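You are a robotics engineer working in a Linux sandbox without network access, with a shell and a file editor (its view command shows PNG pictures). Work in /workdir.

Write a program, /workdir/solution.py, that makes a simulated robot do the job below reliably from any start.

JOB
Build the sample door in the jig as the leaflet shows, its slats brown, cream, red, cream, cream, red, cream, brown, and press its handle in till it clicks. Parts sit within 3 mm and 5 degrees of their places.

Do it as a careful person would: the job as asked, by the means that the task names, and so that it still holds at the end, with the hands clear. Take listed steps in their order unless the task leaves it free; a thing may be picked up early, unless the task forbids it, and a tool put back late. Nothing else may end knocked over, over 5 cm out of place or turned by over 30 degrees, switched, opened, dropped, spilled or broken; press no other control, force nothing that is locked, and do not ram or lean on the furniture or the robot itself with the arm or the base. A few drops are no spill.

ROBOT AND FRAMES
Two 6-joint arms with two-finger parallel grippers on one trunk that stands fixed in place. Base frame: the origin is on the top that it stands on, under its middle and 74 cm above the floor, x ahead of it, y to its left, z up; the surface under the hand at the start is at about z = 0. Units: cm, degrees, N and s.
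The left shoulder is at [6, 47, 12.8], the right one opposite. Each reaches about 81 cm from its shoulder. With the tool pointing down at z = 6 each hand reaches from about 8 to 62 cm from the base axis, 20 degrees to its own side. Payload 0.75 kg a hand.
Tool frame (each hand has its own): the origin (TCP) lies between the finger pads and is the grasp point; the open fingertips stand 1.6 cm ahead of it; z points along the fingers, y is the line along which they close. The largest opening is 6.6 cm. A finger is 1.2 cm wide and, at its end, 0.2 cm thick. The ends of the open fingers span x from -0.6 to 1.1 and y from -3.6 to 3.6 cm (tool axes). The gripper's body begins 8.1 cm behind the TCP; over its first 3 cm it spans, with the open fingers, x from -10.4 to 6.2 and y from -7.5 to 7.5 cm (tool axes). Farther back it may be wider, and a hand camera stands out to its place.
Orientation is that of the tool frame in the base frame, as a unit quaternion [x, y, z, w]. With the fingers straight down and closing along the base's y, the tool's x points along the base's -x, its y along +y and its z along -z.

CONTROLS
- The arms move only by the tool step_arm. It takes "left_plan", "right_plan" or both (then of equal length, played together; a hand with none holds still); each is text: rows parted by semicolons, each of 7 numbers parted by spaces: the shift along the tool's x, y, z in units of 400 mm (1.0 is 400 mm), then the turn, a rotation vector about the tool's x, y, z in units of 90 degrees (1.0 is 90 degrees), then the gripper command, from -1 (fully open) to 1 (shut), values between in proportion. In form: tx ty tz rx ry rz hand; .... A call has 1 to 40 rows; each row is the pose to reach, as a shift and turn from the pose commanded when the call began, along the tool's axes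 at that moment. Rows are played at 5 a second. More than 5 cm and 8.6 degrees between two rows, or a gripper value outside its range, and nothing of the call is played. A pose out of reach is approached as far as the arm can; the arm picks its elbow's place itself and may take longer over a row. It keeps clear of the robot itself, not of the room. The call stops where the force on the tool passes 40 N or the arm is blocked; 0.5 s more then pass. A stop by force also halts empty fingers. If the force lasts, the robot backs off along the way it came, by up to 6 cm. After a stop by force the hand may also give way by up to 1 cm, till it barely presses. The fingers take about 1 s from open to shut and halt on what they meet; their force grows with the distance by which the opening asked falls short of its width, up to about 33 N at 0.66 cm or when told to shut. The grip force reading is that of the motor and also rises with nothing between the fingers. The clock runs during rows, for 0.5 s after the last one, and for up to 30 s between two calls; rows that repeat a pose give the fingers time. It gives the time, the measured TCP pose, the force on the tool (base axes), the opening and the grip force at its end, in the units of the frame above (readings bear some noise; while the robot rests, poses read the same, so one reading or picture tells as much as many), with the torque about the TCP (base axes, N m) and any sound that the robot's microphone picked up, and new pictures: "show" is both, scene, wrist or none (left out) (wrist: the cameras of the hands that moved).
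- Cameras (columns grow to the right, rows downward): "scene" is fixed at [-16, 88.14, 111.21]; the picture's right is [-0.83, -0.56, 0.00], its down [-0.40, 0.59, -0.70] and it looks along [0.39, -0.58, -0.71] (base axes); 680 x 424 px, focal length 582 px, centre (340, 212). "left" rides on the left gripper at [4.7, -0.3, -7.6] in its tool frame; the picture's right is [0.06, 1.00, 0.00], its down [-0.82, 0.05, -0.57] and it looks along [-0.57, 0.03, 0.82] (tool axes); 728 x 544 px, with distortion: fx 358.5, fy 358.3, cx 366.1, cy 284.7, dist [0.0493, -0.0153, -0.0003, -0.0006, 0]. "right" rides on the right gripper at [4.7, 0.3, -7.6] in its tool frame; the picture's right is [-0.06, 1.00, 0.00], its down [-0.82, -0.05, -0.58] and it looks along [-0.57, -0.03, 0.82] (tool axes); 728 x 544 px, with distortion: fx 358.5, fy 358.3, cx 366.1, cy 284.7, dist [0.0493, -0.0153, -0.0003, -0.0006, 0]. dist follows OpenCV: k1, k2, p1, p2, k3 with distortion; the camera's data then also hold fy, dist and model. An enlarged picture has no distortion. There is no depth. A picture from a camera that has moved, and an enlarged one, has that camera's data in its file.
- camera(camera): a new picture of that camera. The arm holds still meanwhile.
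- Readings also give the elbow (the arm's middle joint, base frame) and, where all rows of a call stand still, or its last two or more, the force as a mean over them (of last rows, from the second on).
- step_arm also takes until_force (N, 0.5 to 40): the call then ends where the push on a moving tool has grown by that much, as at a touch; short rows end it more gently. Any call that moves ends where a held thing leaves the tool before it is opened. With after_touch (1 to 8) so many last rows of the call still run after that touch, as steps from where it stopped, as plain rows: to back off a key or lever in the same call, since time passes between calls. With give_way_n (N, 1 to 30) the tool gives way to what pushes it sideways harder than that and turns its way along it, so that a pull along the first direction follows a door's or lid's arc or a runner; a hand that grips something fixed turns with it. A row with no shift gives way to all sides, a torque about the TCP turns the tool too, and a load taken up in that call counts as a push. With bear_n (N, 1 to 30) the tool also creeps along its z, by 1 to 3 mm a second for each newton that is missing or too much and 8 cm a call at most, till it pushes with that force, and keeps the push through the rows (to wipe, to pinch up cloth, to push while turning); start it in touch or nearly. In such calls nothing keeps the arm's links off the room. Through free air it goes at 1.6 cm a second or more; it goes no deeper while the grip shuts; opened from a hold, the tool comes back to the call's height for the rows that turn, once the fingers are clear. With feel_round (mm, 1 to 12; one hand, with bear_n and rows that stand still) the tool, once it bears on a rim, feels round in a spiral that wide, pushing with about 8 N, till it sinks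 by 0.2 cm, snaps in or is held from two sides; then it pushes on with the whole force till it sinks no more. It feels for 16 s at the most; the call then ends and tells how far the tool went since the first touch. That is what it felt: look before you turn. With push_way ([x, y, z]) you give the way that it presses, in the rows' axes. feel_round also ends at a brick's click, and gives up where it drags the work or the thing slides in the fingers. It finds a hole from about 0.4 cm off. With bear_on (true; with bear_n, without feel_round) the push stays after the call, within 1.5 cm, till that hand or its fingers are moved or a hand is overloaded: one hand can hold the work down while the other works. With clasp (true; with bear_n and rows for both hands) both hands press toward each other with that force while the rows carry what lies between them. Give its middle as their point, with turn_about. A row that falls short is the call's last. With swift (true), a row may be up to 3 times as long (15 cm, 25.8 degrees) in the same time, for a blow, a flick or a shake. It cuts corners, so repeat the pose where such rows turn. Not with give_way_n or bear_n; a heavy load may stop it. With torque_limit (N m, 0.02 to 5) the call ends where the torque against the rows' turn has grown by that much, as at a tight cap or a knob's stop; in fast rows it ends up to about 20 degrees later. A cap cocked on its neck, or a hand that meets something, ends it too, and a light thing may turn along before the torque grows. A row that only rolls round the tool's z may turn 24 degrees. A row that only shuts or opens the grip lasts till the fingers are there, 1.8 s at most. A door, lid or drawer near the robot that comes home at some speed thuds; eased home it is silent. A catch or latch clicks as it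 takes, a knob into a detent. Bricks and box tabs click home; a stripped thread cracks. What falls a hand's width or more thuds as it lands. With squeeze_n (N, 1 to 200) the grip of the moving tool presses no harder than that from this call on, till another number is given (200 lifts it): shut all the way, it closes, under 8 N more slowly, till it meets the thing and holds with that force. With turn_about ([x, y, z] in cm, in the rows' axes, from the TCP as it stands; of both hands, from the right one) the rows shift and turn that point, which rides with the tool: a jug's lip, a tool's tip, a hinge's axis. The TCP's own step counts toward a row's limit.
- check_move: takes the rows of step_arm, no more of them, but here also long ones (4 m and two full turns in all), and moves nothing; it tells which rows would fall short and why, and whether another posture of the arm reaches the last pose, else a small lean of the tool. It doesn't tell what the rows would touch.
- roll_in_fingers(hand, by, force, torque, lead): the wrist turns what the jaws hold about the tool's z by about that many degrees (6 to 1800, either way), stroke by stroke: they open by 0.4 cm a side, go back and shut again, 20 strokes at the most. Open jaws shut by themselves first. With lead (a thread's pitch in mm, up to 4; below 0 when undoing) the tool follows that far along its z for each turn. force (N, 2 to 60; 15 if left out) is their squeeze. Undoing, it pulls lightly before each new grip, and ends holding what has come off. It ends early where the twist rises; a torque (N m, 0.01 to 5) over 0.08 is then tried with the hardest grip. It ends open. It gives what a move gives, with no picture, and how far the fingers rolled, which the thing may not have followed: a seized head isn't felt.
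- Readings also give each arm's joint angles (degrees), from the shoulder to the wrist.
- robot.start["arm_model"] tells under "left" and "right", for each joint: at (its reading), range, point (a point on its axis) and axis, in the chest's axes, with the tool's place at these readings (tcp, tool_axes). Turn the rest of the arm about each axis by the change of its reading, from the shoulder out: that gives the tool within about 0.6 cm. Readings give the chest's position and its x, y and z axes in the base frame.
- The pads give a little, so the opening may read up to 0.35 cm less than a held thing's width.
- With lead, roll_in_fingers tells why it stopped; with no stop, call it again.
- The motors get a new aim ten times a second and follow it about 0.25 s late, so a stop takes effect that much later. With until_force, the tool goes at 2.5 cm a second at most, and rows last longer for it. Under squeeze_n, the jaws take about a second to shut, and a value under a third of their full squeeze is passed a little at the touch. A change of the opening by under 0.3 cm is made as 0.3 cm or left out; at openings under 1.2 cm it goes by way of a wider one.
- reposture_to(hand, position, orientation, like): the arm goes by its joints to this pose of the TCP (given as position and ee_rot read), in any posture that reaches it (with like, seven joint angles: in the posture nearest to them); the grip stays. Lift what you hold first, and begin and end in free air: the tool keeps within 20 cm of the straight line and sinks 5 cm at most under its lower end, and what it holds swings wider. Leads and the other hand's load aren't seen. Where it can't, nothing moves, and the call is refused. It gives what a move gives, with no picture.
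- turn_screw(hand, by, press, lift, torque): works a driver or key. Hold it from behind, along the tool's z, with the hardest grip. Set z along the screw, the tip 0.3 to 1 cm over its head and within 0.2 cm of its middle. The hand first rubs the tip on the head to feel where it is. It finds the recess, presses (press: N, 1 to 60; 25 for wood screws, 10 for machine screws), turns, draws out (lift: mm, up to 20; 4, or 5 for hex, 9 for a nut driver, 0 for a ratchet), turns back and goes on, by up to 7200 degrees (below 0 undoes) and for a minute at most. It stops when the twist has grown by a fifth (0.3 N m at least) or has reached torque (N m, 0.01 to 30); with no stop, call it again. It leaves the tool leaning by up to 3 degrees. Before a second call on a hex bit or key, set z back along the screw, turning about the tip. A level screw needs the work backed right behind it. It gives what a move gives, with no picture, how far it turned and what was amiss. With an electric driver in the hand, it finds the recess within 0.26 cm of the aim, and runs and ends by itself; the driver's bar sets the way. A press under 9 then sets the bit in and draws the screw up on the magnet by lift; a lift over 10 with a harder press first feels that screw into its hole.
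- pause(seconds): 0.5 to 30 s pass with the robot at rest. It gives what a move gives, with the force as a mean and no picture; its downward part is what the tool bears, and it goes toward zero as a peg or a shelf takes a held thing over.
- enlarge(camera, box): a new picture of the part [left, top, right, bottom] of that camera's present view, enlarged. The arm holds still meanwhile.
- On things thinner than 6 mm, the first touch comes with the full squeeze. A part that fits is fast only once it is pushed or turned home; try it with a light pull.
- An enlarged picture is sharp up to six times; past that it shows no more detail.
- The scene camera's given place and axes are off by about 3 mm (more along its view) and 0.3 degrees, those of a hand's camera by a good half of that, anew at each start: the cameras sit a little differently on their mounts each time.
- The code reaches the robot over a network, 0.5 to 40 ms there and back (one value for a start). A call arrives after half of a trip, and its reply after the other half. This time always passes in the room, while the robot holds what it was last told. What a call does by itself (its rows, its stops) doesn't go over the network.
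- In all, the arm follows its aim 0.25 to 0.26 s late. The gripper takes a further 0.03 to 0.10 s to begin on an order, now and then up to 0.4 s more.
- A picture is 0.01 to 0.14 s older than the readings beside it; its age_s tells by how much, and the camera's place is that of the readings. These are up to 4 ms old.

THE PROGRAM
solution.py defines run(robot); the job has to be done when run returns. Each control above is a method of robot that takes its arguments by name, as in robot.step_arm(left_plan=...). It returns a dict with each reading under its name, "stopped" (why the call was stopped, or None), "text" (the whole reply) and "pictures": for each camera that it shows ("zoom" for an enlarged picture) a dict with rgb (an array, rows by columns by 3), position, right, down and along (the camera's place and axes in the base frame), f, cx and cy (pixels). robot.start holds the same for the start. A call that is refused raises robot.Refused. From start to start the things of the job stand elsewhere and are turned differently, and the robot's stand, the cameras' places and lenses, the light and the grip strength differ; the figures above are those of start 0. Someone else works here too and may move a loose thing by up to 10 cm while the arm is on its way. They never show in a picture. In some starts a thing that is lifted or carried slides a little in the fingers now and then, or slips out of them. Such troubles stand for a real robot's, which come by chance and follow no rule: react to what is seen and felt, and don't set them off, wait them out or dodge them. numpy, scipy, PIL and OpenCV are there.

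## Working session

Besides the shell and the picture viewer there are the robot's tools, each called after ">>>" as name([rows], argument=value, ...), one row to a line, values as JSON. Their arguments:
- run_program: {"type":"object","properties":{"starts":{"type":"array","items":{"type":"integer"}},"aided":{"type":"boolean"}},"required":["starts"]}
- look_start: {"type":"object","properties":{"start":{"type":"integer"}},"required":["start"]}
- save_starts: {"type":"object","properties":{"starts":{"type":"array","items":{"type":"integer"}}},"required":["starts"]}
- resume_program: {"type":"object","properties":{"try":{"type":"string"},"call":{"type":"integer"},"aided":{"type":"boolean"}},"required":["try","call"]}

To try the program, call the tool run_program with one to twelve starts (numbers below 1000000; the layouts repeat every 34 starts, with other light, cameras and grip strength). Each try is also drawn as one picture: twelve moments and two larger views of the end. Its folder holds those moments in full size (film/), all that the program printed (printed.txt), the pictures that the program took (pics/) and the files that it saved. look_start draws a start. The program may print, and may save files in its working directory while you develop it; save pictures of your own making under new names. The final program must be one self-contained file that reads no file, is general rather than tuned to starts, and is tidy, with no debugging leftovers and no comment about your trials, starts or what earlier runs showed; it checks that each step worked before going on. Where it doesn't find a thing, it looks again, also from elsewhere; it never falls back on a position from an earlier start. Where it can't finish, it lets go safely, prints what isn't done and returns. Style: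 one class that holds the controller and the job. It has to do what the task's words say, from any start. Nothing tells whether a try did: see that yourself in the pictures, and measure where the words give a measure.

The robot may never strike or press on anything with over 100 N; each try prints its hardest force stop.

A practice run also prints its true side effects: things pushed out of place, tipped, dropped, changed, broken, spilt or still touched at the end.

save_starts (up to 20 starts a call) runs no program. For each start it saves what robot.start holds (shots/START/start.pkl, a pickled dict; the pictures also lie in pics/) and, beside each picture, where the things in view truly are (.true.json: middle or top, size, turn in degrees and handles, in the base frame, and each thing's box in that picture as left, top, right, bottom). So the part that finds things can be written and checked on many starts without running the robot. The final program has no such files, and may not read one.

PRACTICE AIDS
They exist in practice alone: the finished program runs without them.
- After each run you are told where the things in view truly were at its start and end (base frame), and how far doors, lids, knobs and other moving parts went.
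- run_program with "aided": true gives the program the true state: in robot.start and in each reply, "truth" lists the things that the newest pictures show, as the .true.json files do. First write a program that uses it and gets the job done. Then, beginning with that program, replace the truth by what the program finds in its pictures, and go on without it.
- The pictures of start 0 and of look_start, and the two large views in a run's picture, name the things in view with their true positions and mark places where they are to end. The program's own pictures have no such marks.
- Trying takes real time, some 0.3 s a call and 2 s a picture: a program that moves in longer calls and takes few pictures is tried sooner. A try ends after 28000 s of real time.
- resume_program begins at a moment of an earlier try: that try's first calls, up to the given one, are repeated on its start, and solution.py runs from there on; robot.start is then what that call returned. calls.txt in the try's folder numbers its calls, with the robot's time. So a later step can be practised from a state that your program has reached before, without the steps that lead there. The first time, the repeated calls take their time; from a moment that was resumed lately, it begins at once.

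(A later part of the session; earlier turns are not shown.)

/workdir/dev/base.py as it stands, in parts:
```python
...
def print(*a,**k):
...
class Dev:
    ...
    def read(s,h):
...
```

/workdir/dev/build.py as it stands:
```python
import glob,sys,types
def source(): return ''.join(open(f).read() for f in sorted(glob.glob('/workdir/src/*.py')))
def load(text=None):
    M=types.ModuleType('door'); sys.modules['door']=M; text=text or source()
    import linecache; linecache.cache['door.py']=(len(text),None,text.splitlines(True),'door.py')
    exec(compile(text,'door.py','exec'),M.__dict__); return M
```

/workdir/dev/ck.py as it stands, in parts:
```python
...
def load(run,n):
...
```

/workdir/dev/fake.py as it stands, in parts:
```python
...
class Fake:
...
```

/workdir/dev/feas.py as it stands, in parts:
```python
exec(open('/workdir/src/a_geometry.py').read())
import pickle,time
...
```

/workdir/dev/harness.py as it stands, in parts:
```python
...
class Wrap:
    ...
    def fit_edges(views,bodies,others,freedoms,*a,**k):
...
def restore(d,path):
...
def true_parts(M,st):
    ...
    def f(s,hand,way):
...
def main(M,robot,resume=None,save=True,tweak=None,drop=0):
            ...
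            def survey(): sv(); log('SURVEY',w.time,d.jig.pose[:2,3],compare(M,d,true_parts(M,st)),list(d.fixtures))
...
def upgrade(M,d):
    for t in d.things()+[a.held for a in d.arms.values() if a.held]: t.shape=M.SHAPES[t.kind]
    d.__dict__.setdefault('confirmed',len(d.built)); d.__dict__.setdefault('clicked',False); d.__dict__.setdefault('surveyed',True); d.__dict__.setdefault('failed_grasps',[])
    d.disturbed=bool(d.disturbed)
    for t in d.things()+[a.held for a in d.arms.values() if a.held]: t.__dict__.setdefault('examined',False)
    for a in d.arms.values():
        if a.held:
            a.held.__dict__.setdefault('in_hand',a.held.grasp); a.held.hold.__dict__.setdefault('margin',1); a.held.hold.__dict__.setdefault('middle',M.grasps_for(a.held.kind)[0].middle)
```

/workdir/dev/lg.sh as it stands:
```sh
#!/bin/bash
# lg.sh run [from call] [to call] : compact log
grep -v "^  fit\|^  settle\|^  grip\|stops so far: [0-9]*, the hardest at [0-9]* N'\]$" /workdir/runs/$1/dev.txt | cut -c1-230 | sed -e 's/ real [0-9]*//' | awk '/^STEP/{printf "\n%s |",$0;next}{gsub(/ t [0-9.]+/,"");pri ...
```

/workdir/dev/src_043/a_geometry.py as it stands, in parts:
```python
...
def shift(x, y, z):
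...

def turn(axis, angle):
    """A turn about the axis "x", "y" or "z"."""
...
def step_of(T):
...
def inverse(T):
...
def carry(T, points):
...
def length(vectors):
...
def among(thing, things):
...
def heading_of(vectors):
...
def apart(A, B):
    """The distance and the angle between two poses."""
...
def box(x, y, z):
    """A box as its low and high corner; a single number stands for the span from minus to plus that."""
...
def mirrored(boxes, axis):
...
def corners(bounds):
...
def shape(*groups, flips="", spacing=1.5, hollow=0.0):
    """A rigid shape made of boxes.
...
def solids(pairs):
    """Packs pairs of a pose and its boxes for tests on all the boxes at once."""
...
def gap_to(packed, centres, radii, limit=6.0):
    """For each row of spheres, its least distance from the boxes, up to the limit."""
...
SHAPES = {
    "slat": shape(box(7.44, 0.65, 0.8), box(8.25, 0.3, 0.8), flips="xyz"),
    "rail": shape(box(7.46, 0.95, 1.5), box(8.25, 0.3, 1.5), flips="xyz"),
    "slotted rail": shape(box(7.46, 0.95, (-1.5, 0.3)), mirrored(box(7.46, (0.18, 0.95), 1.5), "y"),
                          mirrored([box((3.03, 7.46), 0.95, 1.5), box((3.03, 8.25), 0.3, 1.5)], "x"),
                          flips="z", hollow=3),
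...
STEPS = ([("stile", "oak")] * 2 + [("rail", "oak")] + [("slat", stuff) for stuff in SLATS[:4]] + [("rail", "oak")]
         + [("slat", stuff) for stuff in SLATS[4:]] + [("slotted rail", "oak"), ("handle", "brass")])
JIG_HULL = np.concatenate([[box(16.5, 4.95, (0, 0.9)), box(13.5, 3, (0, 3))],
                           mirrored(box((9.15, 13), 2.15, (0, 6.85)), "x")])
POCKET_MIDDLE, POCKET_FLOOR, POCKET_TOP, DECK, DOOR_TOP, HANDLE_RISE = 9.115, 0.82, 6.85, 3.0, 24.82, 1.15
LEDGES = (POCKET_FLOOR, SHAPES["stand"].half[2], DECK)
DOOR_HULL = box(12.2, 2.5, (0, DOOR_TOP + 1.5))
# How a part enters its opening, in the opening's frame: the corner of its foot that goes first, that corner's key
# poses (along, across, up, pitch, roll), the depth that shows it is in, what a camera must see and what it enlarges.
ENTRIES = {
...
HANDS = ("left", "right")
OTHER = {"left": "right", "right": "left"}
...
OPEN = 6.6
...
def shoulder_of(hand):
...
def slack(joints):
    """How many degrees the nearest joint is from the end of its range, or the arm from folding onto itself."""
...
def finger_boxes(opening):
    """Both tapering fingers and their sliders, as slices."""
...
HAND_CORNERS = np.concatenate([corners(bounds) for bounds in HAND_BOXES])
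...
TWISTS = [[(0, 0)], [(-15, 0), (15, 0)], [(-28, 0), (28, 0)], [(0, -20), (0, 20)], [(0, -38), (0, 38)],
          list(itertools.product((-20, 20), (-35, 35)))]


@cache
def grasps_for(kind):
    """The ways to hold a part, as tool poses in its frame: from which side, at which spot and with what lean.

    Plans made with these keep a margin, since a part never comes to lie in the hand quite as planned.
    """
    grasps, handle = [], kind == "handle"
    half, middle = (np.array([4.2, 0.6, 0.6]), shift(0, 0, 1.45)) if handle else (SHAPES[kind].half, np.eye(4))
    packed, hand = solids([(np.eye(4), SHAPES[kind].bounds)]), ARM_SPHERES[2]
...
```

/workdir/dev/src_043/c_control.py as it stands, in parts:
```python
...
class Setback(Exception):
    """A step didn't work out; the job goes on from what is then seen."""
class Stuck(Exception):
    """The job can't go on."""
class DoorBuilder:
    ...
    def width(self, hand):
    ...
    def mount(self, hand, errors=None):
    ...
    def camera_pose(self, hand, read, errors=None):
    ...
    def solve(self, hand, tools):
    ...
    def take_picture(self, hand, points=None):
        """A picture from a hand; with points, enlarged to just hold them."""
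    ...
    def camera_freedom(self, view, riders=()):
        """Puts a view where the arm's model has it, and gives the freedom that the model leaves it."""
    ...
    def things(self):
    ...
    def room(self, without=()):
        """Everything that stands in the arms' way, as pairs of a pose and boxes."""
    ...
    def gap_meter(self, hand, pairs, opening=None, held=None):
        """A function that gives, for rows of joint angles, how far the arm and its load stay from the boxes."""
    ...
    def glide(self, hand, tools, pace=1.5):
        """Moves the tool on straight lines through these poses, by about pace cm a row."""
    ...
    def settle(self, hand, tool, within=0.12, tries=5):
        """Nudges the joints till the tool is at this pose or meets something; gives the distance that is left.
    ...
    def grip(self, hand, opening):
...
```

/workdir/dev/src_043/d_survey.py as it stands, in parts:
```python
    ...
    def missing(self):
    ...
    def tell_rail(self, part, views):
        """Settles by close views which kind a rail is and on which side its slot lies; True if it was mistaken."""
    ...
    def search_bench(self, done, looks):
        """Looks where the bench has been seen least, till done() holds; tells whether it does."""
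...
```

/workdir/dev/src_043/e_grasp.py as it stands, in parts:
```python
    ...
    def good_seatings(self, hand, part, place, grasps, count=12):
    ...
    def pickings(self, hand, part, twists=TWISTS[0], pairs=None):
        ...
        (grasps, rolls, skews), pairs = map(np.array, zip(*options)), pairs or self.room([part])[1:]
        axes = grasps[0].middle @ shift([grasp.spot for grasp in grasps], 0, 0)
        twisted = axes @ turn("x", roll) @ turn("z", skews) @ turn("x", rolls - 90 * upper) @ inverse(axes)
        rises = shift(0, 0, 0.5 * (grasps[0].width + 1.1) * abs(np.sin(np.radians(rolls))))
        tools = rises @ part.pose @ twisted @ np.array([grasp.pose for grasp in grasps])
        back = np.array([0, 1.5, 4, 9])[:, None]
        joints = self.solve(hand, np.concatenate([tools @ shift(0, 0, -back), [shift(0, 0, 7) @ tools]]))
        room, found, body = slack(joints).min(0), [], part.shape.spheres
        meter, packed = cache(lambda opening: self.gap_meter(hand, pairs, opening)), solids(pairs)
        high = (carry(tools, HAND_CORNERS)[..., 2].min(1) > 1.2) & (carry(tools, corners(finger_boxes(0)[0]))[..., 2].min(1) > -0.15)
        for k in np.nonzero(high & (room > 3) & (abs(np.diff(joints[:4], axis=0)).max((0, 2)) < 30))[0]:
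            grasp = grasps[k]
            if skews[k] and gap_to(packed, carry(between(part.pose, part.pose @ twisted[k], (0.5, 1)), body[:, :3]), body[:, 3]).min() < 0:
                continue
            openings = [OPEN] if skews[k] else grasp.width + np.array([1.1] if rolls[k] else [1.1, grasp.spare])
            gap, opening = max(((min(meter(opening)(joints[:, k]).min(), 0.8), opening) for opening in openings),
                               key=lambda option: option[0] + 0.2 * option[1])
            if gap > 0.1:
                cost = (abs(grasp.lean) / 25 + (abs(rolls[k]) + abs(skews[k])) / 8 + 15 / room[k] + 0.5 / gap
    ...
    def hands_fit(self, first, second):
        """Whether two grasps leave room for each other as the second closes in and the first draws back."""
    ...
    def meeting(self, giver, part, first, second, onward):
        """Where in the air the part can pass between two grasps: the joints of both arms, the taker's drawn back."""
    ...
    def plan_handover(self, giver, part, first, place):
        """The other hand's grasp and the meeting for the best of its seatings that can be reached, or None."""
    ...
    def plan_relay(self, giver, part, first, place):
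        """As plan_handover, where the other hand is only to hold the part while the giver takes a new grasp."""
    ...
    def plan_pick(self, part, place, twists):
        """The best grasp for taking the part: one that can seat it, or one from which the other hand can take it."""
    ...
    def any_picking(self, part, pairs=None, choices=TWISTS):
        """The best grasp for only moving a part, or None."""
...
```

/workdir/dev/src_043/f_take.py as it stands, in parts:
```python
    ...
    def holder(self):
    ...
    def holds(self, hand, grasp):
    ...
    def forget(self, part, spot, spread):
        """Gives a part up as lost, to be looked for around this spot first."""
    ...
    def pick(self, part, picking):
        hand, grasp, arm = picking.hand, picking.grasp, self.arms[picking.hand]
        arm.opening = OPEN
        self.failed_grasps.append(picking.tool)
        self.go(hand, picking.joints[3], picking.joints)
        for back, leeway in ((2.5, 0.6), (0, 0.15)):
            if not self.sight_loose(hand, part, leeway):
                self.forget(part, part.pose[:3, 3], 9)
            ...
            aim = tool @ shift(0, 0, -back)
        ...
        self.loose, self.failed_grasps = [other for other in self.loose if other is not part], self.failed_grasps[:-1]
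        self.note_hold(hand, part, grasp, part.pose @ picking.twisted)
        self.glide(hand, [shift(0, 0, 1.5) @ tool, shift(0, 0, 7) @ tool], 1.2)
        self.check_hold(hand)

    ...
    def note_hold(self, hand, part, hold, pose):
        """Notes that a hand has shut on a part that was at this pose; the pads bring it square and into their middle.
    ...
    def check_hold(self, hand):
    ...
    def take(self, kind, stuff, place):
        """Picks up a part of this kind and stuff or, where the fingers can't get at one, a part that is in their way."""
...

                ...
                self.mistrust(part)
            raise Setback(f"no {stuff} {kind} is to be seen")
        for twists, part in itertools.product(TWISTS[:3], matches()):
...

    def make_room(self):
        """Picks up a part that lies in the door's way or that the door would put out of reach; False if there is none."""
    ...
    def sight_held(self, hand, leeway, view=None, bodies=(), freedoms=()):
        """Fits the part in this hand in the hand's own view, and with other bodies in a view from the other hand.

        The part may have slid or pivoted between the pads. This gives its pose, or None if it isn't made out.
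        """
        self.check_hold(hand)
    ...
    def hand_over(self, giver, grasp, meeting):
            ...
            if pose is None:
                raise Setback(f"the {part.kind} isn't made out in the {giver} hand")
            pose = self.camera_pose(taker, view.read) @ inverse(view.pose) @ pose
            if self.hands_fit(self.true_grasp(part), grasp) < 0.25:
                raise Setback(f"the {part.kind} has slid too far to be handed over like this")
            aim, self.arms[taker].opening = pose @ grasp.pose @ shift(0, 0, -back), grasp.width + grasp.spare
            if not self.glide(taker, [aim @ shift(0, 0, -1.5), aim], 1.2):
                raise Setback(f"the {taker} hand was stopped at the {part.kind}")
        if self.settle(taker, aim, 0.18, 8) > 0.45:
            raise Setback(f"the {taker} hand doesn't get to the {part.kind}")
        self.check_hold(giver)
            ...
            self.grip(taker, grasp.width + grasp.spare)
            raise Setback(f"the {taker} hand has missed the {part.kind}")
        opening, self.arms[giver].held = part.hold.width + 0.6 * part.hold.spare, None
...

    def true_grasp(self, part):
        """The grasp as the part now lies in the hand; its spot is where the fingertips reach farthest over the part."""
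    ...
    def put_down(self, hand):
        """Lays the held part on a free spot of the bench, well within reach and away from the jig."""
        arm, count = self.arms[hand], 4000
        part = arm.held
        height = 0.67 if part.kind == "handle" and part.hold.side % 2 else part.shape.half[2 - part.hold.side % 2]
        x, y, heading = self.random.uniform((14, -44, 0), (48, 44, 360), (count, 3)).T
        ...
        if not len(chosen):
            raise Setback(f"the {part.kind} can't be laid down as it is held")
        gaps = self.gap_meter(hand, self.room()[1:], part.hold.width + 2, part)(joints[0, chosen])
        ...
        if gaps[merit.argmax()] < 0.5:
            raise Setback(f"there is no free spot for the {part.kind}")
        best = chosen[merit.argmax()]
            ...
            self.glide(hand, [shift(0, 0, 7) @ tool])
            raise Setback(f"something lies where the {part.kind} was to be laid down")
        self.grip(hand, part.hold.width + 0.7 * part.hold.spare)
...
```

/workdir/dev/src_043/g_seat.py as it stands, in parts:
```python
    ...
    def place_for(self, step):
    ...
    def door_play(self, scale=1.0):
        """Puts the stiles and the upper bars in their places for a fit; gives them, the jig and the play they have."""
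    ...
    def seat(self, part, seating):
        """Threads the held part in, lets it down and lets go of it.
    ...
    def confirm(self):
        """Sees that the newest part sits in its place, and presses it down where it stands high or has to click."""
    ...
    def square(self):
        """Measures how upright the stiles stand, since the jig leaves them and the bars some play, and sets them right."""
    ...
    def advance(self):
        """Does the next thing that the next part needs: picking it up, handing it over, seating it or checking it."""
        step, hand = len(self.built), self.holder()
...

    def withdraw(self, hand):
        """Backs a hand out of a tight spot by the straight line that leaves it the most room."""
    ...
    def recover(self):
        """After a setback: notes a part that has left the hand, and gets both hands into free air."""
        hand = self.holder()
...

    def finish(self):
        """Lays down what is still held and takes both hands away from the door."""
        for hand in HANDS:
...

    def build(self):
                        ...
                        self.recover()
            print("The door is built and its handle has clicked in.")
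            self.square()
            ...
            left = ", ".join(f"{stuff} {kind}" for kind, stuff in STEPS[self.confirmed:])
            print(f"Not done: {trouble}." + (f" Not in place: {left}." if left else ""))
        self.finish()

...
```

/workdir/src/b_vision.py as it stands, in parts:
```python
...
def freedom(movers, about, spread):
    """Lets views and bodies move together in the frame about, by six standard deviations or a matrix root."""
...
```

```bash
cd /workdir; cp -r src dev/src_043b; python - <<'E'
import re
def sub(f,a,b):
    s=open(f).read(); assert s.count(a)==1,(f,a,s.count(a)); open(f,'w').write(s.replace(a,b))
sub('src/a_geometry.py','''DOOR_HULL = box(12.2, 2.5, (0, DOOR_TOP + 1.5))
''','''DOOR_HULL = box(12.2, 2.5, (0, DOOR_TOP + 1.5))
HANDLE_FOOT = np.concatenate([SHAPES["handle"].boxes[1:3], mirrored(box((2.25, 3.3), 0.45, (-0.9, 0.9)), "x")])
''')
sub('src/a_geometry.py','''          list(itertools.product((-20, 20), (-35, 35)))]
''','''          list(itertools.product((-20, 20), (-35, 35)))]
# How a part may have slid and pivoted between the pads, and by how much less a fit that starts from there counts.
SLIPS = ([(0, 0, 0), (0, 0, 0.04)] + [(slide, 0, 0.1) for slide in (2, -2, 4, -4)]
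         + [(slide, side * pivot, 0.13 if slide or pivot > 50 else 0.1)
            for slide in (0, 2, -2) for pivot in range(12, 100, 12) for side in (1, -1)])


def above_bench(tools):
    """Whether a hand in these poses stays above the bench."""
    return (carry(tools, HAND_CORNERS)[..., 2].min(-1) > 1.2) & (carry(tools, corners(finger_boxes(0)[0]))[..., 2].min(-1) > -0.15)
''')
sub('src/e_grasp.py','''        meter, packed = cache(lambda opening: self.gap_meter(hand, pairs, opening)), solids(pairs)
        high = (carry(tools, HAND_CORNERS)[..., 2].min(1) > 1.2) & (carry(tools, corners(finger_boxes(0)[0]))[..., 2].min(1) > -0.15)
        for k in np.nonzero(high & (room > 3)''','''        own = [(part.pose, HANDLE_FOOT)] if part.kind == "handle" else []
        meter, packed = cache(lambda opening: self.gap_meter(hand, pairs + own, opening)), solids(pairs)
        for k in np.nonzero(above_bench(tools) & (room > 3)''')
sub('src/f_take.py','''        self.note_hold(hand, part, grasp, part.pose @ picking.twisted)
''','''        self.note_hold(hand, part, grasp, part.pose @ picking.twisted)
        part.setbacks = 0
''')
sub('dev/harness.py',"a.held.__dict__.setdefault('in_hand',a.held.grasp);","a.held.__dict__.setdefault('in_hand',a.held.grasp); a.held.__dict__.setdefault('setbacks',0);")
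E
python dev/edit.py <<'E'
@@ true_grasp
    def sight_held(self, hand, leeway, view=None, bodies=(), freedoms=()):
        """Fits the part in this hand in the hand's own view, and with other bodies in a view from the other hand.

        The part may have slid or pivoted between the pads. This gives its pose, or None if it isn't made out.
        """
        self.check_hold(hand)
        part, own = self.arms[hand].held, self.take_picture(hand)
        tool = self.camera_pose(hand, own.read) @ inverse(self.mount(hand))
        pads, views = shift(0.6, 0, 0.8), [own] if view is None else [own, view]
        others = [other for other in self.things() if not among(other, bodies)]
        starts, fits = [body.pose for body in bodies], []
        for slide, pivot, handicap in SLIPS:
            if any(fit.merit > 0.89 - handicap for fit in fits):
                break
            seen = Record(shape=part.shape, pose=tool @ pads @ turn("y", pivot) @ inverse(pads) @ part.in_hand @ shift(slide, 0, 0))
            for body, pose in zip(bodies, starts):
                body.pose = pose
            spread = np.r_[0.4, 0, 0.3, 0, 4, 0] * (1.8 if handicap else leeway) + (0, 0.05, 0, 1.2, 0, 0.6)
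            cameras = [self.camera_freedom(own, [seen])] + [self.camera_freedom(other) for other in views[1:]]
            fit_edges(views, [seen, *bodies], others, [freedom([seen], tool @ pads, spread), *cameras, *freedoms])
            fits.append(Record(merit=(seen.found * seen.shown + 1) / (seen.shown + 2) - handicap, pose=seen.pose,
                               poses=[thing.pose for thing in (*views, *bodies)]))
        best = max(fits, key=lambda fit: fit.merit)
        made_out = best.merit > (0.72 if view is None else 0.64)
        for thing, pose in zip((*views, *bodies), best.poses) if made_out else zip(bodies, starts):
            thing.pose = pose
        if not made_out:
            return None
        part.in_hand = self.mount(hand) @ inverse(own.pose) @ best.pose
        part.grasp = part.in_hand if view is None else inverse(tool) @ best.pose
        return best.pose

    def hand_over(self, giver, grasp, meeting):
        """Passes the held part to the other hand, unless it has shifted on the way and a new plan is needed."""
        taker, part = OTHER[giver], self.arms[giver].held
        planned = part.in_hand
        self.go(giver, meeting.give)
        self.sight_held(giver, 1.0)
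        if not alike(planned, part.in_hand, 1, 8):
            return
        self.arms[taker].opening = OPEN
        self.go(taker, meeting.take)
        for back, leeway in ((3.0, 1.0), (0, 0.4)):
            view = self.take_picture(taker)
            pose = self.sight_held(giver, leeway, view)
            if pose is None:
                raise Setback(f"the {part.kind} isn't made out in the {giver} hand")
            pose = self.camera_pose(taker, view.read) @ inverse(view.pose) @ pose
            if not alike(planned, part.in_hand, 3.5, 20) or self.hands_fit(self.true_grasp(part), grasp) < 0.25:
                raise Setback(f"the {part.kind} has slid too far to be handed over like this")
            aim, self.arms[taker].opening = pose @ grasp.pose @ shift(0, 0, -back), grasp.width + grasp.spare
            if not self.glide(taker, [aim @ shift(0, 0, -1.5), aim], 1.2):
                raise Setback(f"the {taker} hand was stopped at the {part.kind}")
        if self.settle(taker, aim, 0.18, 8) > 0.45:
            raise Setback(f"the {taker} hand doesn't get to the {part.kind}")
        self.check_hold(giver)
        self.grip(taker, 0)
        if not self.holds(taker, grasp):
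            self.grip(taker, grasp.width + grasp.spare)
            raise Setback(f"the {taker} hand has missed the {part.kind}")
        opening, self.arms[giver].held = part.hold.width + 0.6 * part.hold.spare, None
        self.note_hold(taker, part, grasp, pose)
        self.grip(giver, opening)
        self.glide(giver, [self.tool(giver) @ shift(0, 0, -7)])
        self.arms[giver].opening = OPEN

    def put_down(self, hand):
        """Lays the held part on a free spot of the bench, well within reach and away from the jig.

        A part that has pivoted far in the fingers is set down on one end, so that the hand stays above the bench.
        """
        arm, count = self.arms[hand], 4000
        part, planned = arm.held, arm.held.in_hand
        height = 0.67 if part.kind == "handle" and part.hold.side % 2 else part.shape.half[2 - part.hold.side % 2]
        for tilt in sorted(range(-60, 61, 10), key=abs):
            rest = (shift(0, 0, height + 0.1 + part.shape.half[0] * abs(np.sin(np.radians(tilt)))) @ turn("y", tilt)
                    @ turn("x", -90 * part.hold.side))
            if above_bench(rest @ inverse(planned)):
                break
        x, y, heading = self.random.uniform((14, -44, 0), (48, 44, 360), (count, 3)).T
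        poses = shift(x, y, 0) @ turn("z", heading) @ rest
        joints = self.solve(hand, shift(0, 0, np.array([0, 7]))[:, None] @ poses @ inverse(planned))
        chosen = np.nonzero(slack(joints).min(0) > 6)[0][:800]
        if not len(chosen):
            raise Setback(f"the {part.kind} can't be laid down as it is held")
        gaps = self.gap_meter(hand, self.room()[1:], part.hold.width + 2, part)(joints[0, chosen])
        from_jig = gap_to(solids([(self.jig.pose, JIG_HULL)]), poses[chosen, None, :3, 3], np.zeros(1), 14)
        reach = length(poses[chosen, :2, 3] - shoulder_of(hand)[:2, 3])
        merit = 2 * np.minimum(gaps, 3) + from_jig / 4 - abs(reach - 36) / 10 + self.random.uniform(0, 1, len(chosen))
        if gaps[merit.argmax()] < 0.5:
            raise Setback(f"there is no free spot for the {part.kind}")
        best = chosen[merit.argmax()]
        self.go(hand, joints[1, best], joints[:, best])
        self.sight_held(hand, 1.0)
        if not alike(planned, part.in_hand, 2.5, 15):
            raise Setback(f"the {part.kind} has shifted in the {hand} hand")
        tool = poses[best] @ inverse(part.in_hand)
        down = self.glide(hand, [tool], 0.5) and self.tool(hand)[2, 3] < tool[2, 3] + 0.6
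        if not down and part.setbacks < 4:
            self.glide(hand, [shift(0, 0, 7) @ tool])
            raise Setback(f"something lies where the {part.kind} was to be laid down")
        self.grip(hand, part.hold.width + 0.7 * part.hold.spare)
        part.pose, part.rank, arm.held = shift(0, 0, -0.1) @ poses[best], 1.2, None
        part.inspected = part.examined = True
        self.loose.append(part)
        if tilt or not down:
            self.forget(part, part.pose[:3, 3], 7)
        self.glide(hand, [self.tool(hand) @ shift(0, 0, -7)])
@@ apart
def alike(A, B, far, angle):
    """Whether two poses lie within this distance and angle of each other."""
    return np.less(apart(A, B), (far, angle)).all()
@@ sight_at_door
    def sight_at_door(self, hand, points, leeway):
        """Finds the held part and the door in the views of both hands, and makes sure of a rail's top once more."""
        part, view = self.arms[hand].held, self.take_picture(OTHER[hand], points)
        part.pose = seen = self.sight_held(hand, leeway, view, *self.door_play())
        if seen is None:
            raise Setback(f"the {part.kind} isn't made out over the door")
        if self.tell_rail(part, [view]):
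            over = inverse(seen) @ part.pose
            part.in_hand, part.grasp = part.in_hand @ over, part.grasp @ over
            part.hold = Record(**{**vars(part.hold), "side": (part.hold.side + 2 * (over[2, 2] < 0)) % 4})
            raise Setback("a rail isn't as it seemed on the bench")
        return seen
@@ recover
    def advance(self):
        """Does the next thing that the next part needs: picking it up, handing it over, seating it or checking it."""
        step, hand = len(self.built), self.holder()
        if self.confirmed < step:
            return self.confirm()
        place = self.place_for(step)
        if hand is None and not self.surveyed:
            self.search_bench(lambda: not self.missing(), 14)
            self.surveyed = True
        if hand is None:
            return self.make_room() or self.take(*STEPS[step], place)
        part = self.arms[hand].held
        self.sight_held(hand, 1.0)
        if (part.kind, part.stuff) != STEPS[step] or part.setbacks >= 4:
            return self.put_down(hand)
        grasp = self.true_grasp(part)
        seatings = self.good_seatings(hand, part, place, [grasp])
        if seatings:
            return self.seat(part, seatings[0])
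        plan = self.plan_handover(hand, part, grasp, place) or self.plan_relay(hand, part, grasp, place)
        return self.hand_over(hand, *plan) if plan else self.put_down(hand)

    def recover(self):
        """After a setback: notes a part that has left the hand, and gets both hands into free air."""
        hand = self.holder()
        if hand:
            self.grip(hand, 0)
            part = self.arms[hand].held
            part.setbacks += 1
            if self.width(hand) < part.hold.width - 0.45:
                self.arms[hand].held = None
                self.forget(part, self.tool(hand)[:3, 3], 14)
        for hand in sorted(HANDS, key=lambda hand: self.arms[hand].held is not None):
            self.withdraw(hand)

    def attempt(self, action, *arguments):
        """Carries out an action; after a setback it says so, gets ready for the next one and gives False."""
        try:
            action(*arguments)
        except (Setback, self.robot.Refused) as trouble:
            print(f"Setback with {self.confirmed} parts in place: {trouble}.")
            with suppress(Setback, self.robot.Refused):
                self.recover()
            return False
        return True

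    def finish(self):
        """Lays down what is still held and takes both hands away from the door."""
        for hand in HANDS:
            self.attempt(self.withdraw, hand)
            for _ in range(8):
                if self.arms[hand].held:
                    self.attempt(self.put_down, hand)
            self.attempt(self.go, hand, PARKED[hand])

    def build(self):
        effort = Counter()
        try:
            self.survey()
            while (step := self.confirmed) < len(STEPS):
                if effort[step] > 60:
                    raise Stuck(f"the {STEPS[step][0]} can't be brought into its place")
                effort[step] += 1 if self.attempt(self.advance) else 3
            print("The door is built and its handle has clicked in.")
            self.square()
        except (Setback, Stuck) as trouble:
            left = ", ".join(f"{stuff} {kind}" for kind, stuff in STEPS[self.confirmed:])
            print(f"Not done: {trouble}." + (f" Not in place: {left}." if left else ""))
        self.finish()
E
cat dev/t_plan.py; grep -n "def " src/g_seat.py
```

```text
from harness import *
import fake,glob
M=fake.M; globals().update({k:v for k,v in M.__dict__.items() if k[0]!='_'})
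verbose='-v' in sys.argv
for run in [a for a in sys.argv[1:] if a!='-v']:
    st=int(run.split('start')[-1]); d=DoorBuilder(fake.Fake(st%34)); arms=d.arms
    restore(d,(glob.glob(f'../runs/{run}/ck_survey.pkl') or sorted(glob.glob(f'../runs/{run}/ck_*.pkl'),key=lambda f:int(f.split('ck_')[1][:-4])))[0]); d.arms=arms; d.failed_grasps=[]
    d.loose=true_parts(M,st); out=[]; t=time.time()
    for p in d.loose: p.stuff={'walnut':'brown','maple':'cream','cherry':'red'}.get(p.wood,p.wood)
    pairs=d.room(d.loose)[1:]+[(d.jig.pose,DOOR_HULL)]; out+=[f'[MOVE {p.kind} {p.pose[:2,3].round()} {bool(d.any_picking(p))}]' for p in d.loose if p.kind!='stile' and not d.any_picking(p,pairs,TWISTS[:1])]
    for step,(kind,stuff) in enumerate(STEPS):
        place=d.place_for(step); C=[p for p in d.loose if (p.kind,p.stuff)==(kind,stuff)]; p=None
        for part in C:
            p=d.plan_pick(part,place,TWISTS[0]) or d.plan_pick(part,place,TWISTS[1])
            if p: break
            out.append(f'[NO {kind} {part.pose[:2,3].round()} {np.degrees(np.arctan2(*part.pose[1::-1,0])):.0f}]')
        if p:
            g=p.grasp; s=d.good_seatings(p.hand,part,place,[g]); txt='d'
            if not s:
                r=d.plan_handover(p.hand,part,g,place); txt='h' if r else '[NO HANDOVER]'
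                s=d.good_seatings(OTHER[p.hand],part,place,[r[0]]) if r else None
            out.append(p.hand[0]+txt+(f'{s[0].grasp.side}' if s and kind=='handle' else '')+(f'({s[0].route[-1,2,3]-place[2,3]:.0f})' if s and s[0].route[-1,2,3]-place[2,3]>1.5 else ''))
            if verbose and s: s=s[0]; print(f'{kind:6.6} {p.hand[0]} s{g.spot:+.0f} l{g.lean:+.0f} c{p.cost:.1f} | {s.hand[0]} k{s.grasp.side} s{s.grasp.spot:+.0f} l{s.grasp.lean:+.0f} c{s.cost:.1f}')
        d.loose=[o for o in d.loose if o is not part]; part.pose=part.place=place; d.built.append(part)
    print(st,d.jig.pose[:2,3].round(),' '.join(out),'%.0fs'%(time.time()-t),flush=True)
4:    def place_for(self, step):
11:    def door_axes(self, position):
14:    def door_play(self, scale=1.0):
26:    def mouth(self, part, place):
38:    def watch(self, part, seating, points):
59:    def sight_at_door(self, hand, points, leeway):
72:    def carry_through(self, hand, poses, pace=0.25):
76:    def thread(self, part, seating):
90:        def poses(keys):
110:    def seat(self, part, seating):
134:    def sight_built(self, view, guesses):
158:    def hangs(self, part):
166:    def press(self, part, point, travel):
188:    def confirm(self):
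215:    def sight_leans(self, views):
226:    def straighten(self, number, lean):
253:    def square(self):
273:    def advance(self):
295:    def withdraw(self, hand):
312:    def recover(self):
325:    def attempt(self, action, *arguments):
336:    def finish(self):
345:    def build(self):
360:    def trace(self, *args):
364:def run(robot):
```

```bash
cd /workdir/dev; cat > t_handle.py <<'E'
from harness import *
import fake,glob
M=fake.M; globals().update({k:v for k,v in M.__dict__.items() if k[0]!='_'})
R={}
for p in sorted(glob.glob('../runs/0[234]*_start*/dev.txt')):
    run=p.split('/')[-2]
    if run[:3] in('023','026','029','035','039','043') and glob.glob(f'../runs/{run}/ck_*.pkl'): R[int(run.split('start')[-1])%34]=run
for st,run in sorted(R.items()):
    d=DoorBuilder(fake.Fake(st)); arms=d.arms
    restore(d,sorted(glob.glob(f'../runs/{run}/ck_*.pkl'),key=lambda f:int(f.split('ck_')[1][:-4]))[0]); d.arms=arms; d.failed_grasps=[]
    parts=true_parts(M,st); part=[p for p in parts if p.kind=='handle'][0]; part.stuff='brass'; t=time.time()
    d.loose=parts; pairs=d.room(d.loose)[1:]+[(d.jig.pose,DOOR_HULL)]; mv='' if d.any_picking(part,pairs,TWISTS[:1]) else 'MOVE'
    d.loose=[part]; d.built=[Record(kind=k,shape=SHAPES[k],pose=d.place_for(i),place=d.place_for(i)) for i,(k,_) in enumerate(STEPS[:-1])]
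    place=d.place_for(13); p=d.plan_pick(part,place,TWISTS[0])
    print(st,part.pose[:2,3].round(),mv,p and f'{p.hand} s{p.grasp.spot} l{p.grasp.lean} o{p.opening:.1f} c{p.cost:.1f}','%.0fs'%(time.time()-t),flush=True)
E
timeout 560 python t_handle.py
```

```text
0 [35. -1.] MOVE None 0s
1 [  7. -32.] MOVE None 0s
2 [ 41. -21.]  right s-1 l12 o2.3 c5.0 0s
3 [ 13. -27.]  right s1 l0 o2.3 c6.4 0s
4 [56. -3.] MOVE None 0s
5 [ 30. -32.]  right s0 l0 o2.3 c2.0 1s
6 [ 53. -20.]  right s-1 l-12 o2.3 c2.6 1s
7 [ 22. -49.]  right s1 l12 o2.3 c3.7 0s
8 [ 12. -10.]  right s0 l-12 o2.3 c3.3 1s
9 [ 10. -24.]  right s0 l0 o2.3 c2.5 1s
10 [12. -5.]  right s0 l0 o2.3 c2.2 1s
11 [ 20. -38.]  right s-1 l-25 o2.3 c5.9 0s
12 [ 42. -30.]  right s0 l0 o2.3 c1.7 0s
23 [55.  1.]  right s0 l-45 o2.3 c8.8 0s
24 [ 28. -33.]  right s0 l0 o2.3 c2.1 1s
25 [ 33. -19.]  right s0 l0 o2.3 c2.4 1s
26 [29.  1.]  right s0 l0 o2.3 c2.4 1s
27 [31.  2.]  left s0 l0 o2.3 c2.3 1s
28 [28. -2.]  right s0 l0 o2.3 c2.2 1s
29 [ 51. -20.]  right s0 l0 o2.3 c2.4 1s
30 [38. -8.]  right s0 l-12 o2.3 c2.6 1s
31 [30.  4.]  left s0 l0 o2.3 c2.2 1s
32 [30.  3.]  left s0 l0 o2.3 c2.3 1s
33 [24. -9.]  right s0 l0 o2.3 c2.1 1s
```

```bash
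cd /workdir/dev; cat > t_handle2.py <<'E'
from harness import *
import fake,glob
M=fake.M; globals().update({k:v for k,v in M.__dict__.items() if k[0]!='_'})
R={}
for p in sorted(glob.glob('../runs/0*_start*/dev.txt')):
    run=p.split('/')[-2]
    if run[:3]>='023' and glob.glob(f'../runs/{run}/ck_*.pkl') and int(run.split('start')[-1])%34 in(0,1,4,23,11,3): R[run]=int(run.split('start')[-1])%34
F=M.HANDLE_FOOT
for run,st in sorted(R.items(),key=lambda t:t[1]):
    d=DoorBuilder(fake.Fake(st)); arms=d.arms
    restore(d,sorted(glob.glob(f'../runs/{run}/ck_*.pkl'),key=lambda f:int(f.split('ck_')[1][:-4]))[0]); d.arms=arms; d.failed_grasps=[]
    parts=true_parts(M,st); part=[p for p in parts if p.kind=='handle'][0]; part.stuff='brass'; d.built=[]
    for name,foot in(('old',F+100),('new',F)):
        M.HANDLE_FOOT=foot; d.loose=parts; pairs=d.room(d.loose)[1:]+[(d.jig.pose,DOOR_HULL)]
        f=lambda p: p and f'{p.hand} s{p.grasp.spot} l{p.grasp.lean} o{p.opening:.1f} c{p.cost:.1f} tw{step_of(p.twisted)[3:].round()}'
        print(run,st,name,part.pose[:2,3].round(),round(float(heading_of(part.pose[:3,0]))),'with door',f(d.any_picking(part,pairs,TWISTS[:1])),'| now',f(d.any_picking(part)),flush=True)
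E
timeout 560 python t_handle2.py
```

```text
039_start102 0 old [35. -1.] -88 with door None | now right s0 l0 o2.3 c2.1 tw[-2.  0.  0.]
039_start102 0 new [35. -1.] -88 with door None | now right s0 l0 o2.3 c2.5 tw[-2.  0.  0.]
043_start103 1 old [  7. -32.] 169 with door None | now right s1 l35 o2.3 c11.4 tw[26.  0.  0.]
043_start103 1 new [  7. -32.] 169 with door None | now right s1 l35 o2.3 c11.4 tw[26.  0.  0.]
043_start105 3 old [ 13. -27.] -7 with door right s1 l35 o2.3 c4.8 tw[-2.  0.  0.] | now right s1 l35 o2.3 c4.8 tw[-2.  0.  0.]
043_start105 3 new [ 13. -27.] -7 with door right s1 l12 o2.3 c5.7 tw[-2.  0.  0.] | now right s1 l12 o2.3 c5.7 tw[-2.  0.  0.]
043_start106 4 old [56. -3.] -113 with door None | now right s0 l35 o2.3 c3.5 tw[-2.  0.  0.]
043_start106 4 new [56. -3.] -113 with door None | now right s0 l35 o2.3 c4.5 tw[-2.  0.  0.]
043_start113 11 old [ 20. -38.] 157 with door right s-1 l-35 o2.3 c4.4 tw[-2.  0.  0.] | now right s-1 l-35 o2.3 c4.4 tw[-2.  0.  0.]
043_start113 11 new [ 20. -38.] 157 with door right s-1 l-25 o2.3 c5.9 tw[-2.  0.  0.] | now right s-1 l-25 o2.3 c5.9 tw[-2.  0.  0.]
029_start57 23 old [55.  1.] 84 with door right s-1 l-45 o2.3 c5.2 tw[-2.  0.  0.] | now right s-1 l-45 o2.3 c5.2 tw[-2.  0.  0.]
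029_start57 23 new [55.  1.] 84 with door right s0 l-45 o2.3 c9.8 tw[-2.  0.  0.] | now right s0 l-45 o2.3 c9.8 tw[-2.  0.  0.]
030_start57 23 old [55.  1.] 84 with door right s-1 l-45 o2.3 c5.2 tw[-2.  0.  0.] | now right s-1 l-45 o2.3 c5.2 tw[-2.  0.  0.]
030_start57 23 new [55.  1.] 84 with door right s0 l-45 o2.3 c9.8 tw[-2.  0.  0.] | now right s0 l-45 o2.3 c9.8 tw[-2.  0.  0.]
039_start91 23 old [55.  1.] 84 with door right s-1 l-45 o2.3 c5.1 tw[-2.  0.  0.] | now right s-1 l-45 o2.3 c5.1 tw[-2.  0.  0.]
039_start91 23 new [55.  1.] 84 with door right s0 l-45 o2.3 c8.8 tw[-2.  0.  0.] | now right s0 l-45 o2.3 c8.8 tw[-2.  0.  0.]
```

```bash
cd /workdir; cat >> dev/harness.py <<'E'
def find_resume(run,robot):
    import re
    st=int(os.getcwd().split('start')[-1].split('_')[0]); name=f'{run}_start{st}'
    C=[(abs(float(m[2])-robot.start['time_s']),int(m[1])) for m in re.finditer(r'^STEP \d+ \w+ call (\d+) t ([\d.]+)',open(f'/workdir/runs/{name}/dev.txt').read(),re.M)]
    return name,min(C)[1]
E
cat > solution.py <<'E'
import sys; sys.path.insert(0,'/workdir/dev')
from harness import *
M=build.load()
def run(robot): main(M,robot,resume=find_resume('043',robot))
E
grep "^STEP 1[23]" runs/043_start104/dev.txt | head -n 12
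```

```text
STEP 12 None call 595 t 897.0
STEP 12 None call 596 t 897.0
STEP 12 None call 599 t 906.7
STEP 12 None call 602 t 914.2
STEP 12 None call 605 t 921.7
STEP 12 right call 616 t 937.5
STEP 12 left call 630 t 955.8
STEP 13 None call 645 t 979.6
STEP 13 None call 646 t 979.6
STEP 13 right call 656 t 993.5
STEP 13 left call 675 t 1013.9
STEP 13 left call 724 t 1077.1
```

>>> resume_program(try="043_start111", call=564)

```text
start 111: the program ran to its end; ended at 1121 s after 167 calls; force stops 0; side effects: none; picture: runs/044_start111/film.png
truly, at the start (base frame, cm): grooved oak stile middle [44.3, -35.5, 1.0], turned -83.0 degrees; grooved oak stile middle [41.6, -43.1, 1.0], turned -86.0 degrees; plain oak rail middle [26.9, -6.3, 1.5], turned 106.0 degrees; walnut slat middle [31.0, 23.3, 0.8], turned 85.0 degrees; maple slat middle [15.8, 29.3, 0.8], turned 131.0 degrees; cherry slat middle [45.0, 14.9, 0.8], turned -1.0 degrees; maple slat middle [11.1, 15.9, 0.8], turned -167.0 degrees; plain oak rail middle [13.1, 1.2, 1.5], turned -93.0 degrees; maple slat middle [54.8, 28.2, 0.8], turned -89.0 degrees; cherry slat middle [24.9, 8.3, 0.8], turned -177.0 degrees; maple slat middle [52.4, -5.4, 0.8], turned -75.0 degrees; walnut slat middle [41.9, 28.9, 0.8], turned 141.0 degrees; slotted oak rail middle [49.7, -26.2, 1.5], turned -173.0 degrees; brass carrying handle middle [9.5, -23.5, 0.7], turned 153.0 degrees
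truly, at the end (base frame, cm): grooved oak stile middle [41.0, -14.1, 12.8], turned -90.0 degrees; grooved oak stile middle [41.0, 4.1, 12.8], turned 90.0 degrees; plain oak rail middle [41.0, -5.0, 4.5], turned 90.0 degrees; walnut slat middle [41.0, -5.0, 20.9], turned 90.0 degrees; maple slat middle [41.0, -5.0, 16.2], turned -90.0 degrees; cherry slat middle [41.0, -5.0, 10.0], turned 90.0 degrees; maple slat middle [41.0, -5.0, 8.4], turned 90.0 degrees; plain oak rail middle [41.0, -5.0, 13.9], turned 90.0 degrees; maple slat middle [41.0, -5.0, 11.6], turned 90.0 degrees; cherry slat middle [41.0, -5.0, 17.7], turned -90.0 degrees; maple slat middle [41.0, -5.0, 19.3], turned -90.0 degrees; walnut slat middle [41.0, -5.0, 6.8], turned 90.0 degrees; slotted oak rail middle [41.0, -5.0, 23.2], turned -90.0 degrees; brass carrying handle middle [41.0, -5.0, 25.9], turned 90.0 degrees
The door is built and its handle has clicked in.
The tops of the stiles are within 1.5 mm of their places.
```

```bash
cd /workdir; dev/lg.sh 044_start111 | cut -c1-400; awk '/^STEP 11 left call 564/{p=1} /^STEP 12/{p=0} p' runs/044_start111/dev.txt | cut -c1-130 | head -n 70
```

```text
STEP 11 left call 564 t 0 | hand_over ['left'] call 565;
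STEP 11 left call 567 t 880.4 | hand_over ['left'] call 568;
STEP 11 right call 582 t 897.5 | watch ['slat'] call 583;   trace thread 0 [ 8.17 -0.02 -1.71 -7.83 -0.04 -1.54] [0.15 0.61 0.08];
STEP 12 None call 598 t 921.3 | confirm [] call 598;   heights [-0.03 -0.04];
STEP 12 None call 599 t 921.3 | pick ['slotted rail'] call 599;
STEP 12 right call 610 t 939.1 | hand_over ['right'] call 611;
STEP 12 left call 625 t 966.0 | watch ['slotted rail'] call 626;   trace thread 0 [ 7.95  0.06 -1.8  -8.05  0.03 -1.99] [-0.23 -0.69  0.12];
STEP 13 None call 642 t 990.0 | confirm [] call 642;   heights [ 0.02 -0.08];
STEP 13 None call 643 t 990.0 | pick ['handle'] call 643;
STEP 13 right call 653 t 1007.0 | watch ['handle'] call 654;   trace thread 0 [ 3.01 -0.24 -0.02 -2.99 -0.32 -0.05] [-1.22 -0.32  0.77];   trace thread 1 [ 2.96  0.04 -0.77 -3.04  0.05 -0.76] [ 0.39  0.07 -0.13];
STEP 14 None call 678 t 1046.7 | confirm [] call 678;   heights [0.06 0.03]; press ['handle'] call 679;   heights [0.11 0.06];   trace press 0.0 2.0 -0.13 False;   trace press 0.5 3.8 -0.11 False;   trace press 1.0 5.0 -0.11 False;   trace press 1.5 7.1 -0.09 False;   trace press 2.0 9.2 -0.07 False;   trace press 2.5 11.9 -0.04 False;   trace press 3.0 14.7 0.02 False;   note ['heard: snap'];   t
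STEP 11 left call 564 t 0
  fit 1 call 565 13:1.00 | [ 0.12 -0.08 -0.11 -0.43 -2.21 -0.27] [0. 0. 0. 0. 0. 0.] 0.0s
hand_over ['left'] call 565 t 0 real 1
  fit 2 call 567 13:0.69 | [ 0.58 -0.01  0.17  0.07 -0.96 -0.04] [0. 0. 0. 0. 0. 0.] 0.0s
  fit 3 call 567 14:0.71 | [ 1.04  0.04 -0.48  0.72  1.91  0.54] [0. 0. 0. 0. 0. 0.] 0.0s
  fit 4 call 567 12:0.67 | [ 0.1  -0.01 -0.37  0.46 -3.7   0.01] [0. 0. 0. 0. 0. 0.] 0.0s
  fit 5 call 567 14:0.50 | [-0.61 -0.02 -0.23 -0.26  0.31  0.2 ] [0. 0. 0. 0. 0. 0.] 0.0s
  fit 6 call 567 9:0.22 | [-0.19 -0.07 -0.71 -1.15  8.5  -0.65] [0. 0. 0. 0. 0. 0.] 0.0s
  fit 7 call 567 17:0.47 | [ -0.68  -0.01  -0.07  -0.04 -10.18  -0.07] [0. 0. 0. 0. 0. 0.] 0.0s
  fit 8 call 567 13:0.54 | [ 0.78  0.03 -0.5   0.93  3.24  0.61] [0. 0. 0. 0. 0. 0.] 0.0s
  fit 9 call 567 12:0.42 | [ 1.03  0.01 -0.23  0.27  0.1   0.25] [0. 0. 0. 0. 0. 0.] 0.0s
  fit 10 call 567 12:0.67 | [ 0.25 -0.01 -0.62 -0.16  6.99 -0.18] [0. 0. 0. 0. 0. 0.] 0.0s
  fit 11 call 567 14:0.57 | [ 0.93 -0.01  0.22  0.25 -2.14  0.08] [0. 0. 0. 0. 0. 0.] 0.0s
  fit 12 call 567 11:0.64 | [ 0.11 -0.02 -0.55 -0.76 -2.91 -0.36] [0. 0. 0. 0. 0. 0.] 0.0s
  fit 13 call 567 20:0.50 | [ 0.06 -0.03  0.87  0.65  1.54 -0.17] [0. 0. 0. 0. 0. 0.] 0.0s
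  fit 14 call 567 15:0.60 | [-0.77  0.01  0.1   0.99 -5.66  0.2 ] [0. 0. 0. 0. 0. 0.] 0.0s
  fit 15 call 567 20:0.70 | [ 0.5   0.05  0.59 -0.98  9.66  0.94] [0. 0. 0. 0. 0. 0.] 0.0s
  fit 16 call 567 12:0.75 | [-0.88 -0.01 -0.34 -0.48 -8.95 -0.17] [0. 0. 0. 0. 0. 0.] 0.0s
  fit 17 call 567 40:0.75 | [ -1.05  -0.01   0.81   0.55 -18.02  -0.07] [0. 0. 0. 0. 0. 0.] 0.0s
  fit 18 call 567 13:0.85 | [-0.21 -0.01  0.06 -0.85 -0.09 -0.09] [0. 0. 0. 0. 0. 0.] 0.0s
  fit 19 call 567 39:0.95 | [-0.58 -0.03  1.52  0.53 -8.61  0.32] [0. 0. 0. 0. 0. 0.] 0.0s
STEP 11 left call 567 t 880.4
  fit 20 call 568 39:0.97 | [-0.15 -0.    0.13  0.02  0.58  0.06] [0. 0. 0. 0. 0. 0.] 0.0s
hand_over ['left'] call 568 t 880.4 real 7
  fit 21 call 570 40:1.00 | [-0.07  0.01  0.12 -0.02  0.27  0.06] [0. 0. 0. 0. 0. 0.] 0.0s
  fit 22 call 573 62:0.98 | [ 0.01 -0.    0.02 -0.16 -0.08 -0.15] [-0.1  -0.01  0.04 -0.24 -0.05 -0.06] [ 0.05 -0.02  0.1  -0.04 -
  fit 23 call 576 54:0.96 | [-0.03 -0.   -0.03  0.    0.13  0.13] [-0.05 -0.   -0.01 -0.36 -0.09 -0.02] [ 0.02 -0.01  0.02  0.01 -
  settle r 0.07 n=1 0.07 0.41
  grip r 0.0 -> 1.49 F 33.1 n=2
  grip l 2.7 -> 2.67 F 0.0 n=1
STEP 11 right call 582 t 897.5
  fit 24 call 583 22:1.00 | [-0.17 -0.08 -0.13 -0.66 -0.41 -0.94] [0. 0. 0. 0. 0. 0.] 0.0s
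watch ['slat'] call 583 t 897.5 real 25
  fit 25 call 587 67:0.97 47:0.91 22:1.00 7:1.00 1:1.00 3:1.00 | [-0.01 -0.01 -0.02  0.71  0.44  0.28] [-0.07  0.02  0.04 -0.12 -0
  settle r 0.04 n=1 0.04 0.15
  fit 26 call 591 70:1.00 47:0.91 32:1.00 4:1.00 0:0.00 1:1.00 | [-0.04  0.01 -0.01 -0.52 -0.02 -0.02] [ 0.03 -0.04 -0.   -0.01 -0
  fit 27 call 594 42:0.98 43:0.98 26:1.00 41:0.95 1:1.00 3:1.00 | [-0.05  0.   -0.02 -0.13  0.02  0.16] [-0.03 -0.03 -0.07  0.08  
  trace thread 0 [ 8.17 -0.02 -1.71 -7.83 -0.04 -1.54] [0.15 0.61 0.08]
  grip r 2.2 -> 2.18 F 0.7 n=1
```

>>> resume_program(try="043_start104", call=630)

```text
start 104: the program ran to its end; ended at 1152 s after 132 calls; force stops 0; side effects: none; picture: runs/045_start104/film.png
truly, at the start (base frame, cm): grooved oak stile middle [38.6, -28.2, 1.0], turned -89.0 degrees; grooved oak stile middle [50.1, -39.0, 1.0], turned -115.0 degrees; plain oak rail middle [13.6, -9.0, 1.5], turned -49.0 degrees; walnut slat middle [60.7, -0.9, 0.8], turned -66.0 degrees; maple slat middle [15.8, 19.2, 0.8], turned -94.0 degrees; cherry slat middle [50.4, 28.6, 0.8], turned -80.0 degrees; maple slat middle [38.8, 32.5, 0.8], turned -92.0 degrees; plain oak rail middle [28.4, -35.4, 1.5], turned -167.0 degrees; maple slat middle [45.1, 27.4, 0.8], turned -88.0 degrees; cherry slat middle [33.1, 24.8, 0.8], turned -96.0 degrees; maple slat middle [26.1, 0.6, 0.8], turned -85.0 degrees; walnut slat middle [42.2, 31.0, 0.8], turned -90.0 degrees; slotted oak rail middle [48.2, -2.9, 1.5], turned -87.0 degrees; brass carrying handle middle [41.4, -20.9, 0.7], turned -143.0 degrees; leaflet middle [65.9, 36.7, 13.3], turned -95.0 degrees
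truly, at the end (base frame, cm): grooved oak stile middle [41.0, -9.1, 12.8], turned -90.0 degrees; grooved oak stile middle [41.0, 9.1, 12.8], turned 90.0 degrees; plain oak rail middle [41.0, 0.0, 4.5], turned -90.0 degrees; walnut slat middle [41.0, 0.0, 20.9], turned -90.0 degrees; maple slat middle [41.0, 0.0, 8.4], turned 90.0 degrees; cherry slat middle [41.0, 0.0, 17.7], turned -90.0 degrees; maple slat middle [41.0, 0.0, 11.6], turned -90.0 degrees; plain oak rail middle [41.0, 0.0, 13.9], turned -90.0 degrees; maple slat middle [41.0, 0.0, 16.2], turned -90.0 degrees; cherry slat middle [41.0, 0.0, 10.0], turned -90.0 degrees; maple slat middle [41.0, 0.0, 19.3], turned -90.0 degrees; walnut slat middle [41.0, 0.0, 6.8], turned 90.0 degrees; slotted oak rail middle [41.0, 0.0, 23.2], turned 90.0 degrees; brass carrying handle middle [41.0, 0.0, 25.9], turned 90.0 degrees; leaflet middle [65.9, 36.7, 13.3], turned -95.0 degrees
Setback with 12 parts in place: a rail isn't as it seemed on the bench.
The door is built and its handle has clicked in.
The tops of the stiles are within 1.2 mm of their places.
```

```bash
cd /workdir; dev/lg.sh 045_start104 | cut -c1-300 | head -n 8
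cat > solution.py <<'E'
import sys; sys.path.insert(0,'/workdir/dev')
from harness import *
M=build.load()
def tweak(d):
    for a in d.arms.values():
        if a.held: a.held.setbacks=4
    M.STOP=d.confirmed+1
def run(robot): main(M,robot,resume=find_resume('043',robot),tweak=tweak)
E
```

```text
STEP 12 left call 630 t 0 | watch ['slotted rail'] call 631; PRINT Setback with 12 parts in place: a rail isn't as it seemed on the bench.;
STEP 12 left call 638 t 967.0 | watch ['slotted rail'] call 639;   trace thread 0 [ 8.03  0.06 -1.62 -7.97  0.02 -1.48] [0.53 0.51 0.13];
STEP 13 None call 654 t 988.0 | confirm [] call 654;   heights [-0.06  0.07];
STEP 13 None call 655 t 988.0 | pick ['handle'] call 655;
STEP 13 right call 664 t 1000.8 | watch ['handle'] call 665;   trace thread 0 [ 2.94  0.07 -0.74 -3.06  0.02 -0.72] [-0.44  0.18  0.51];
STEP 14 None call 680 t 1030.5 | confirm [] call 680;   heights [0.05 0.06]; press ['handle'] call 681;   heights [-0.02  0.09];   trace press 0.0 1.1 -0.24 False;   trace press 0.5 5.3 -0.15 False;   trace press 1.0 7.6 -0.13 False;   trace press 1.5 10.1 -0.08 False;   trace press 2.0 12.7 -0.07 F
```

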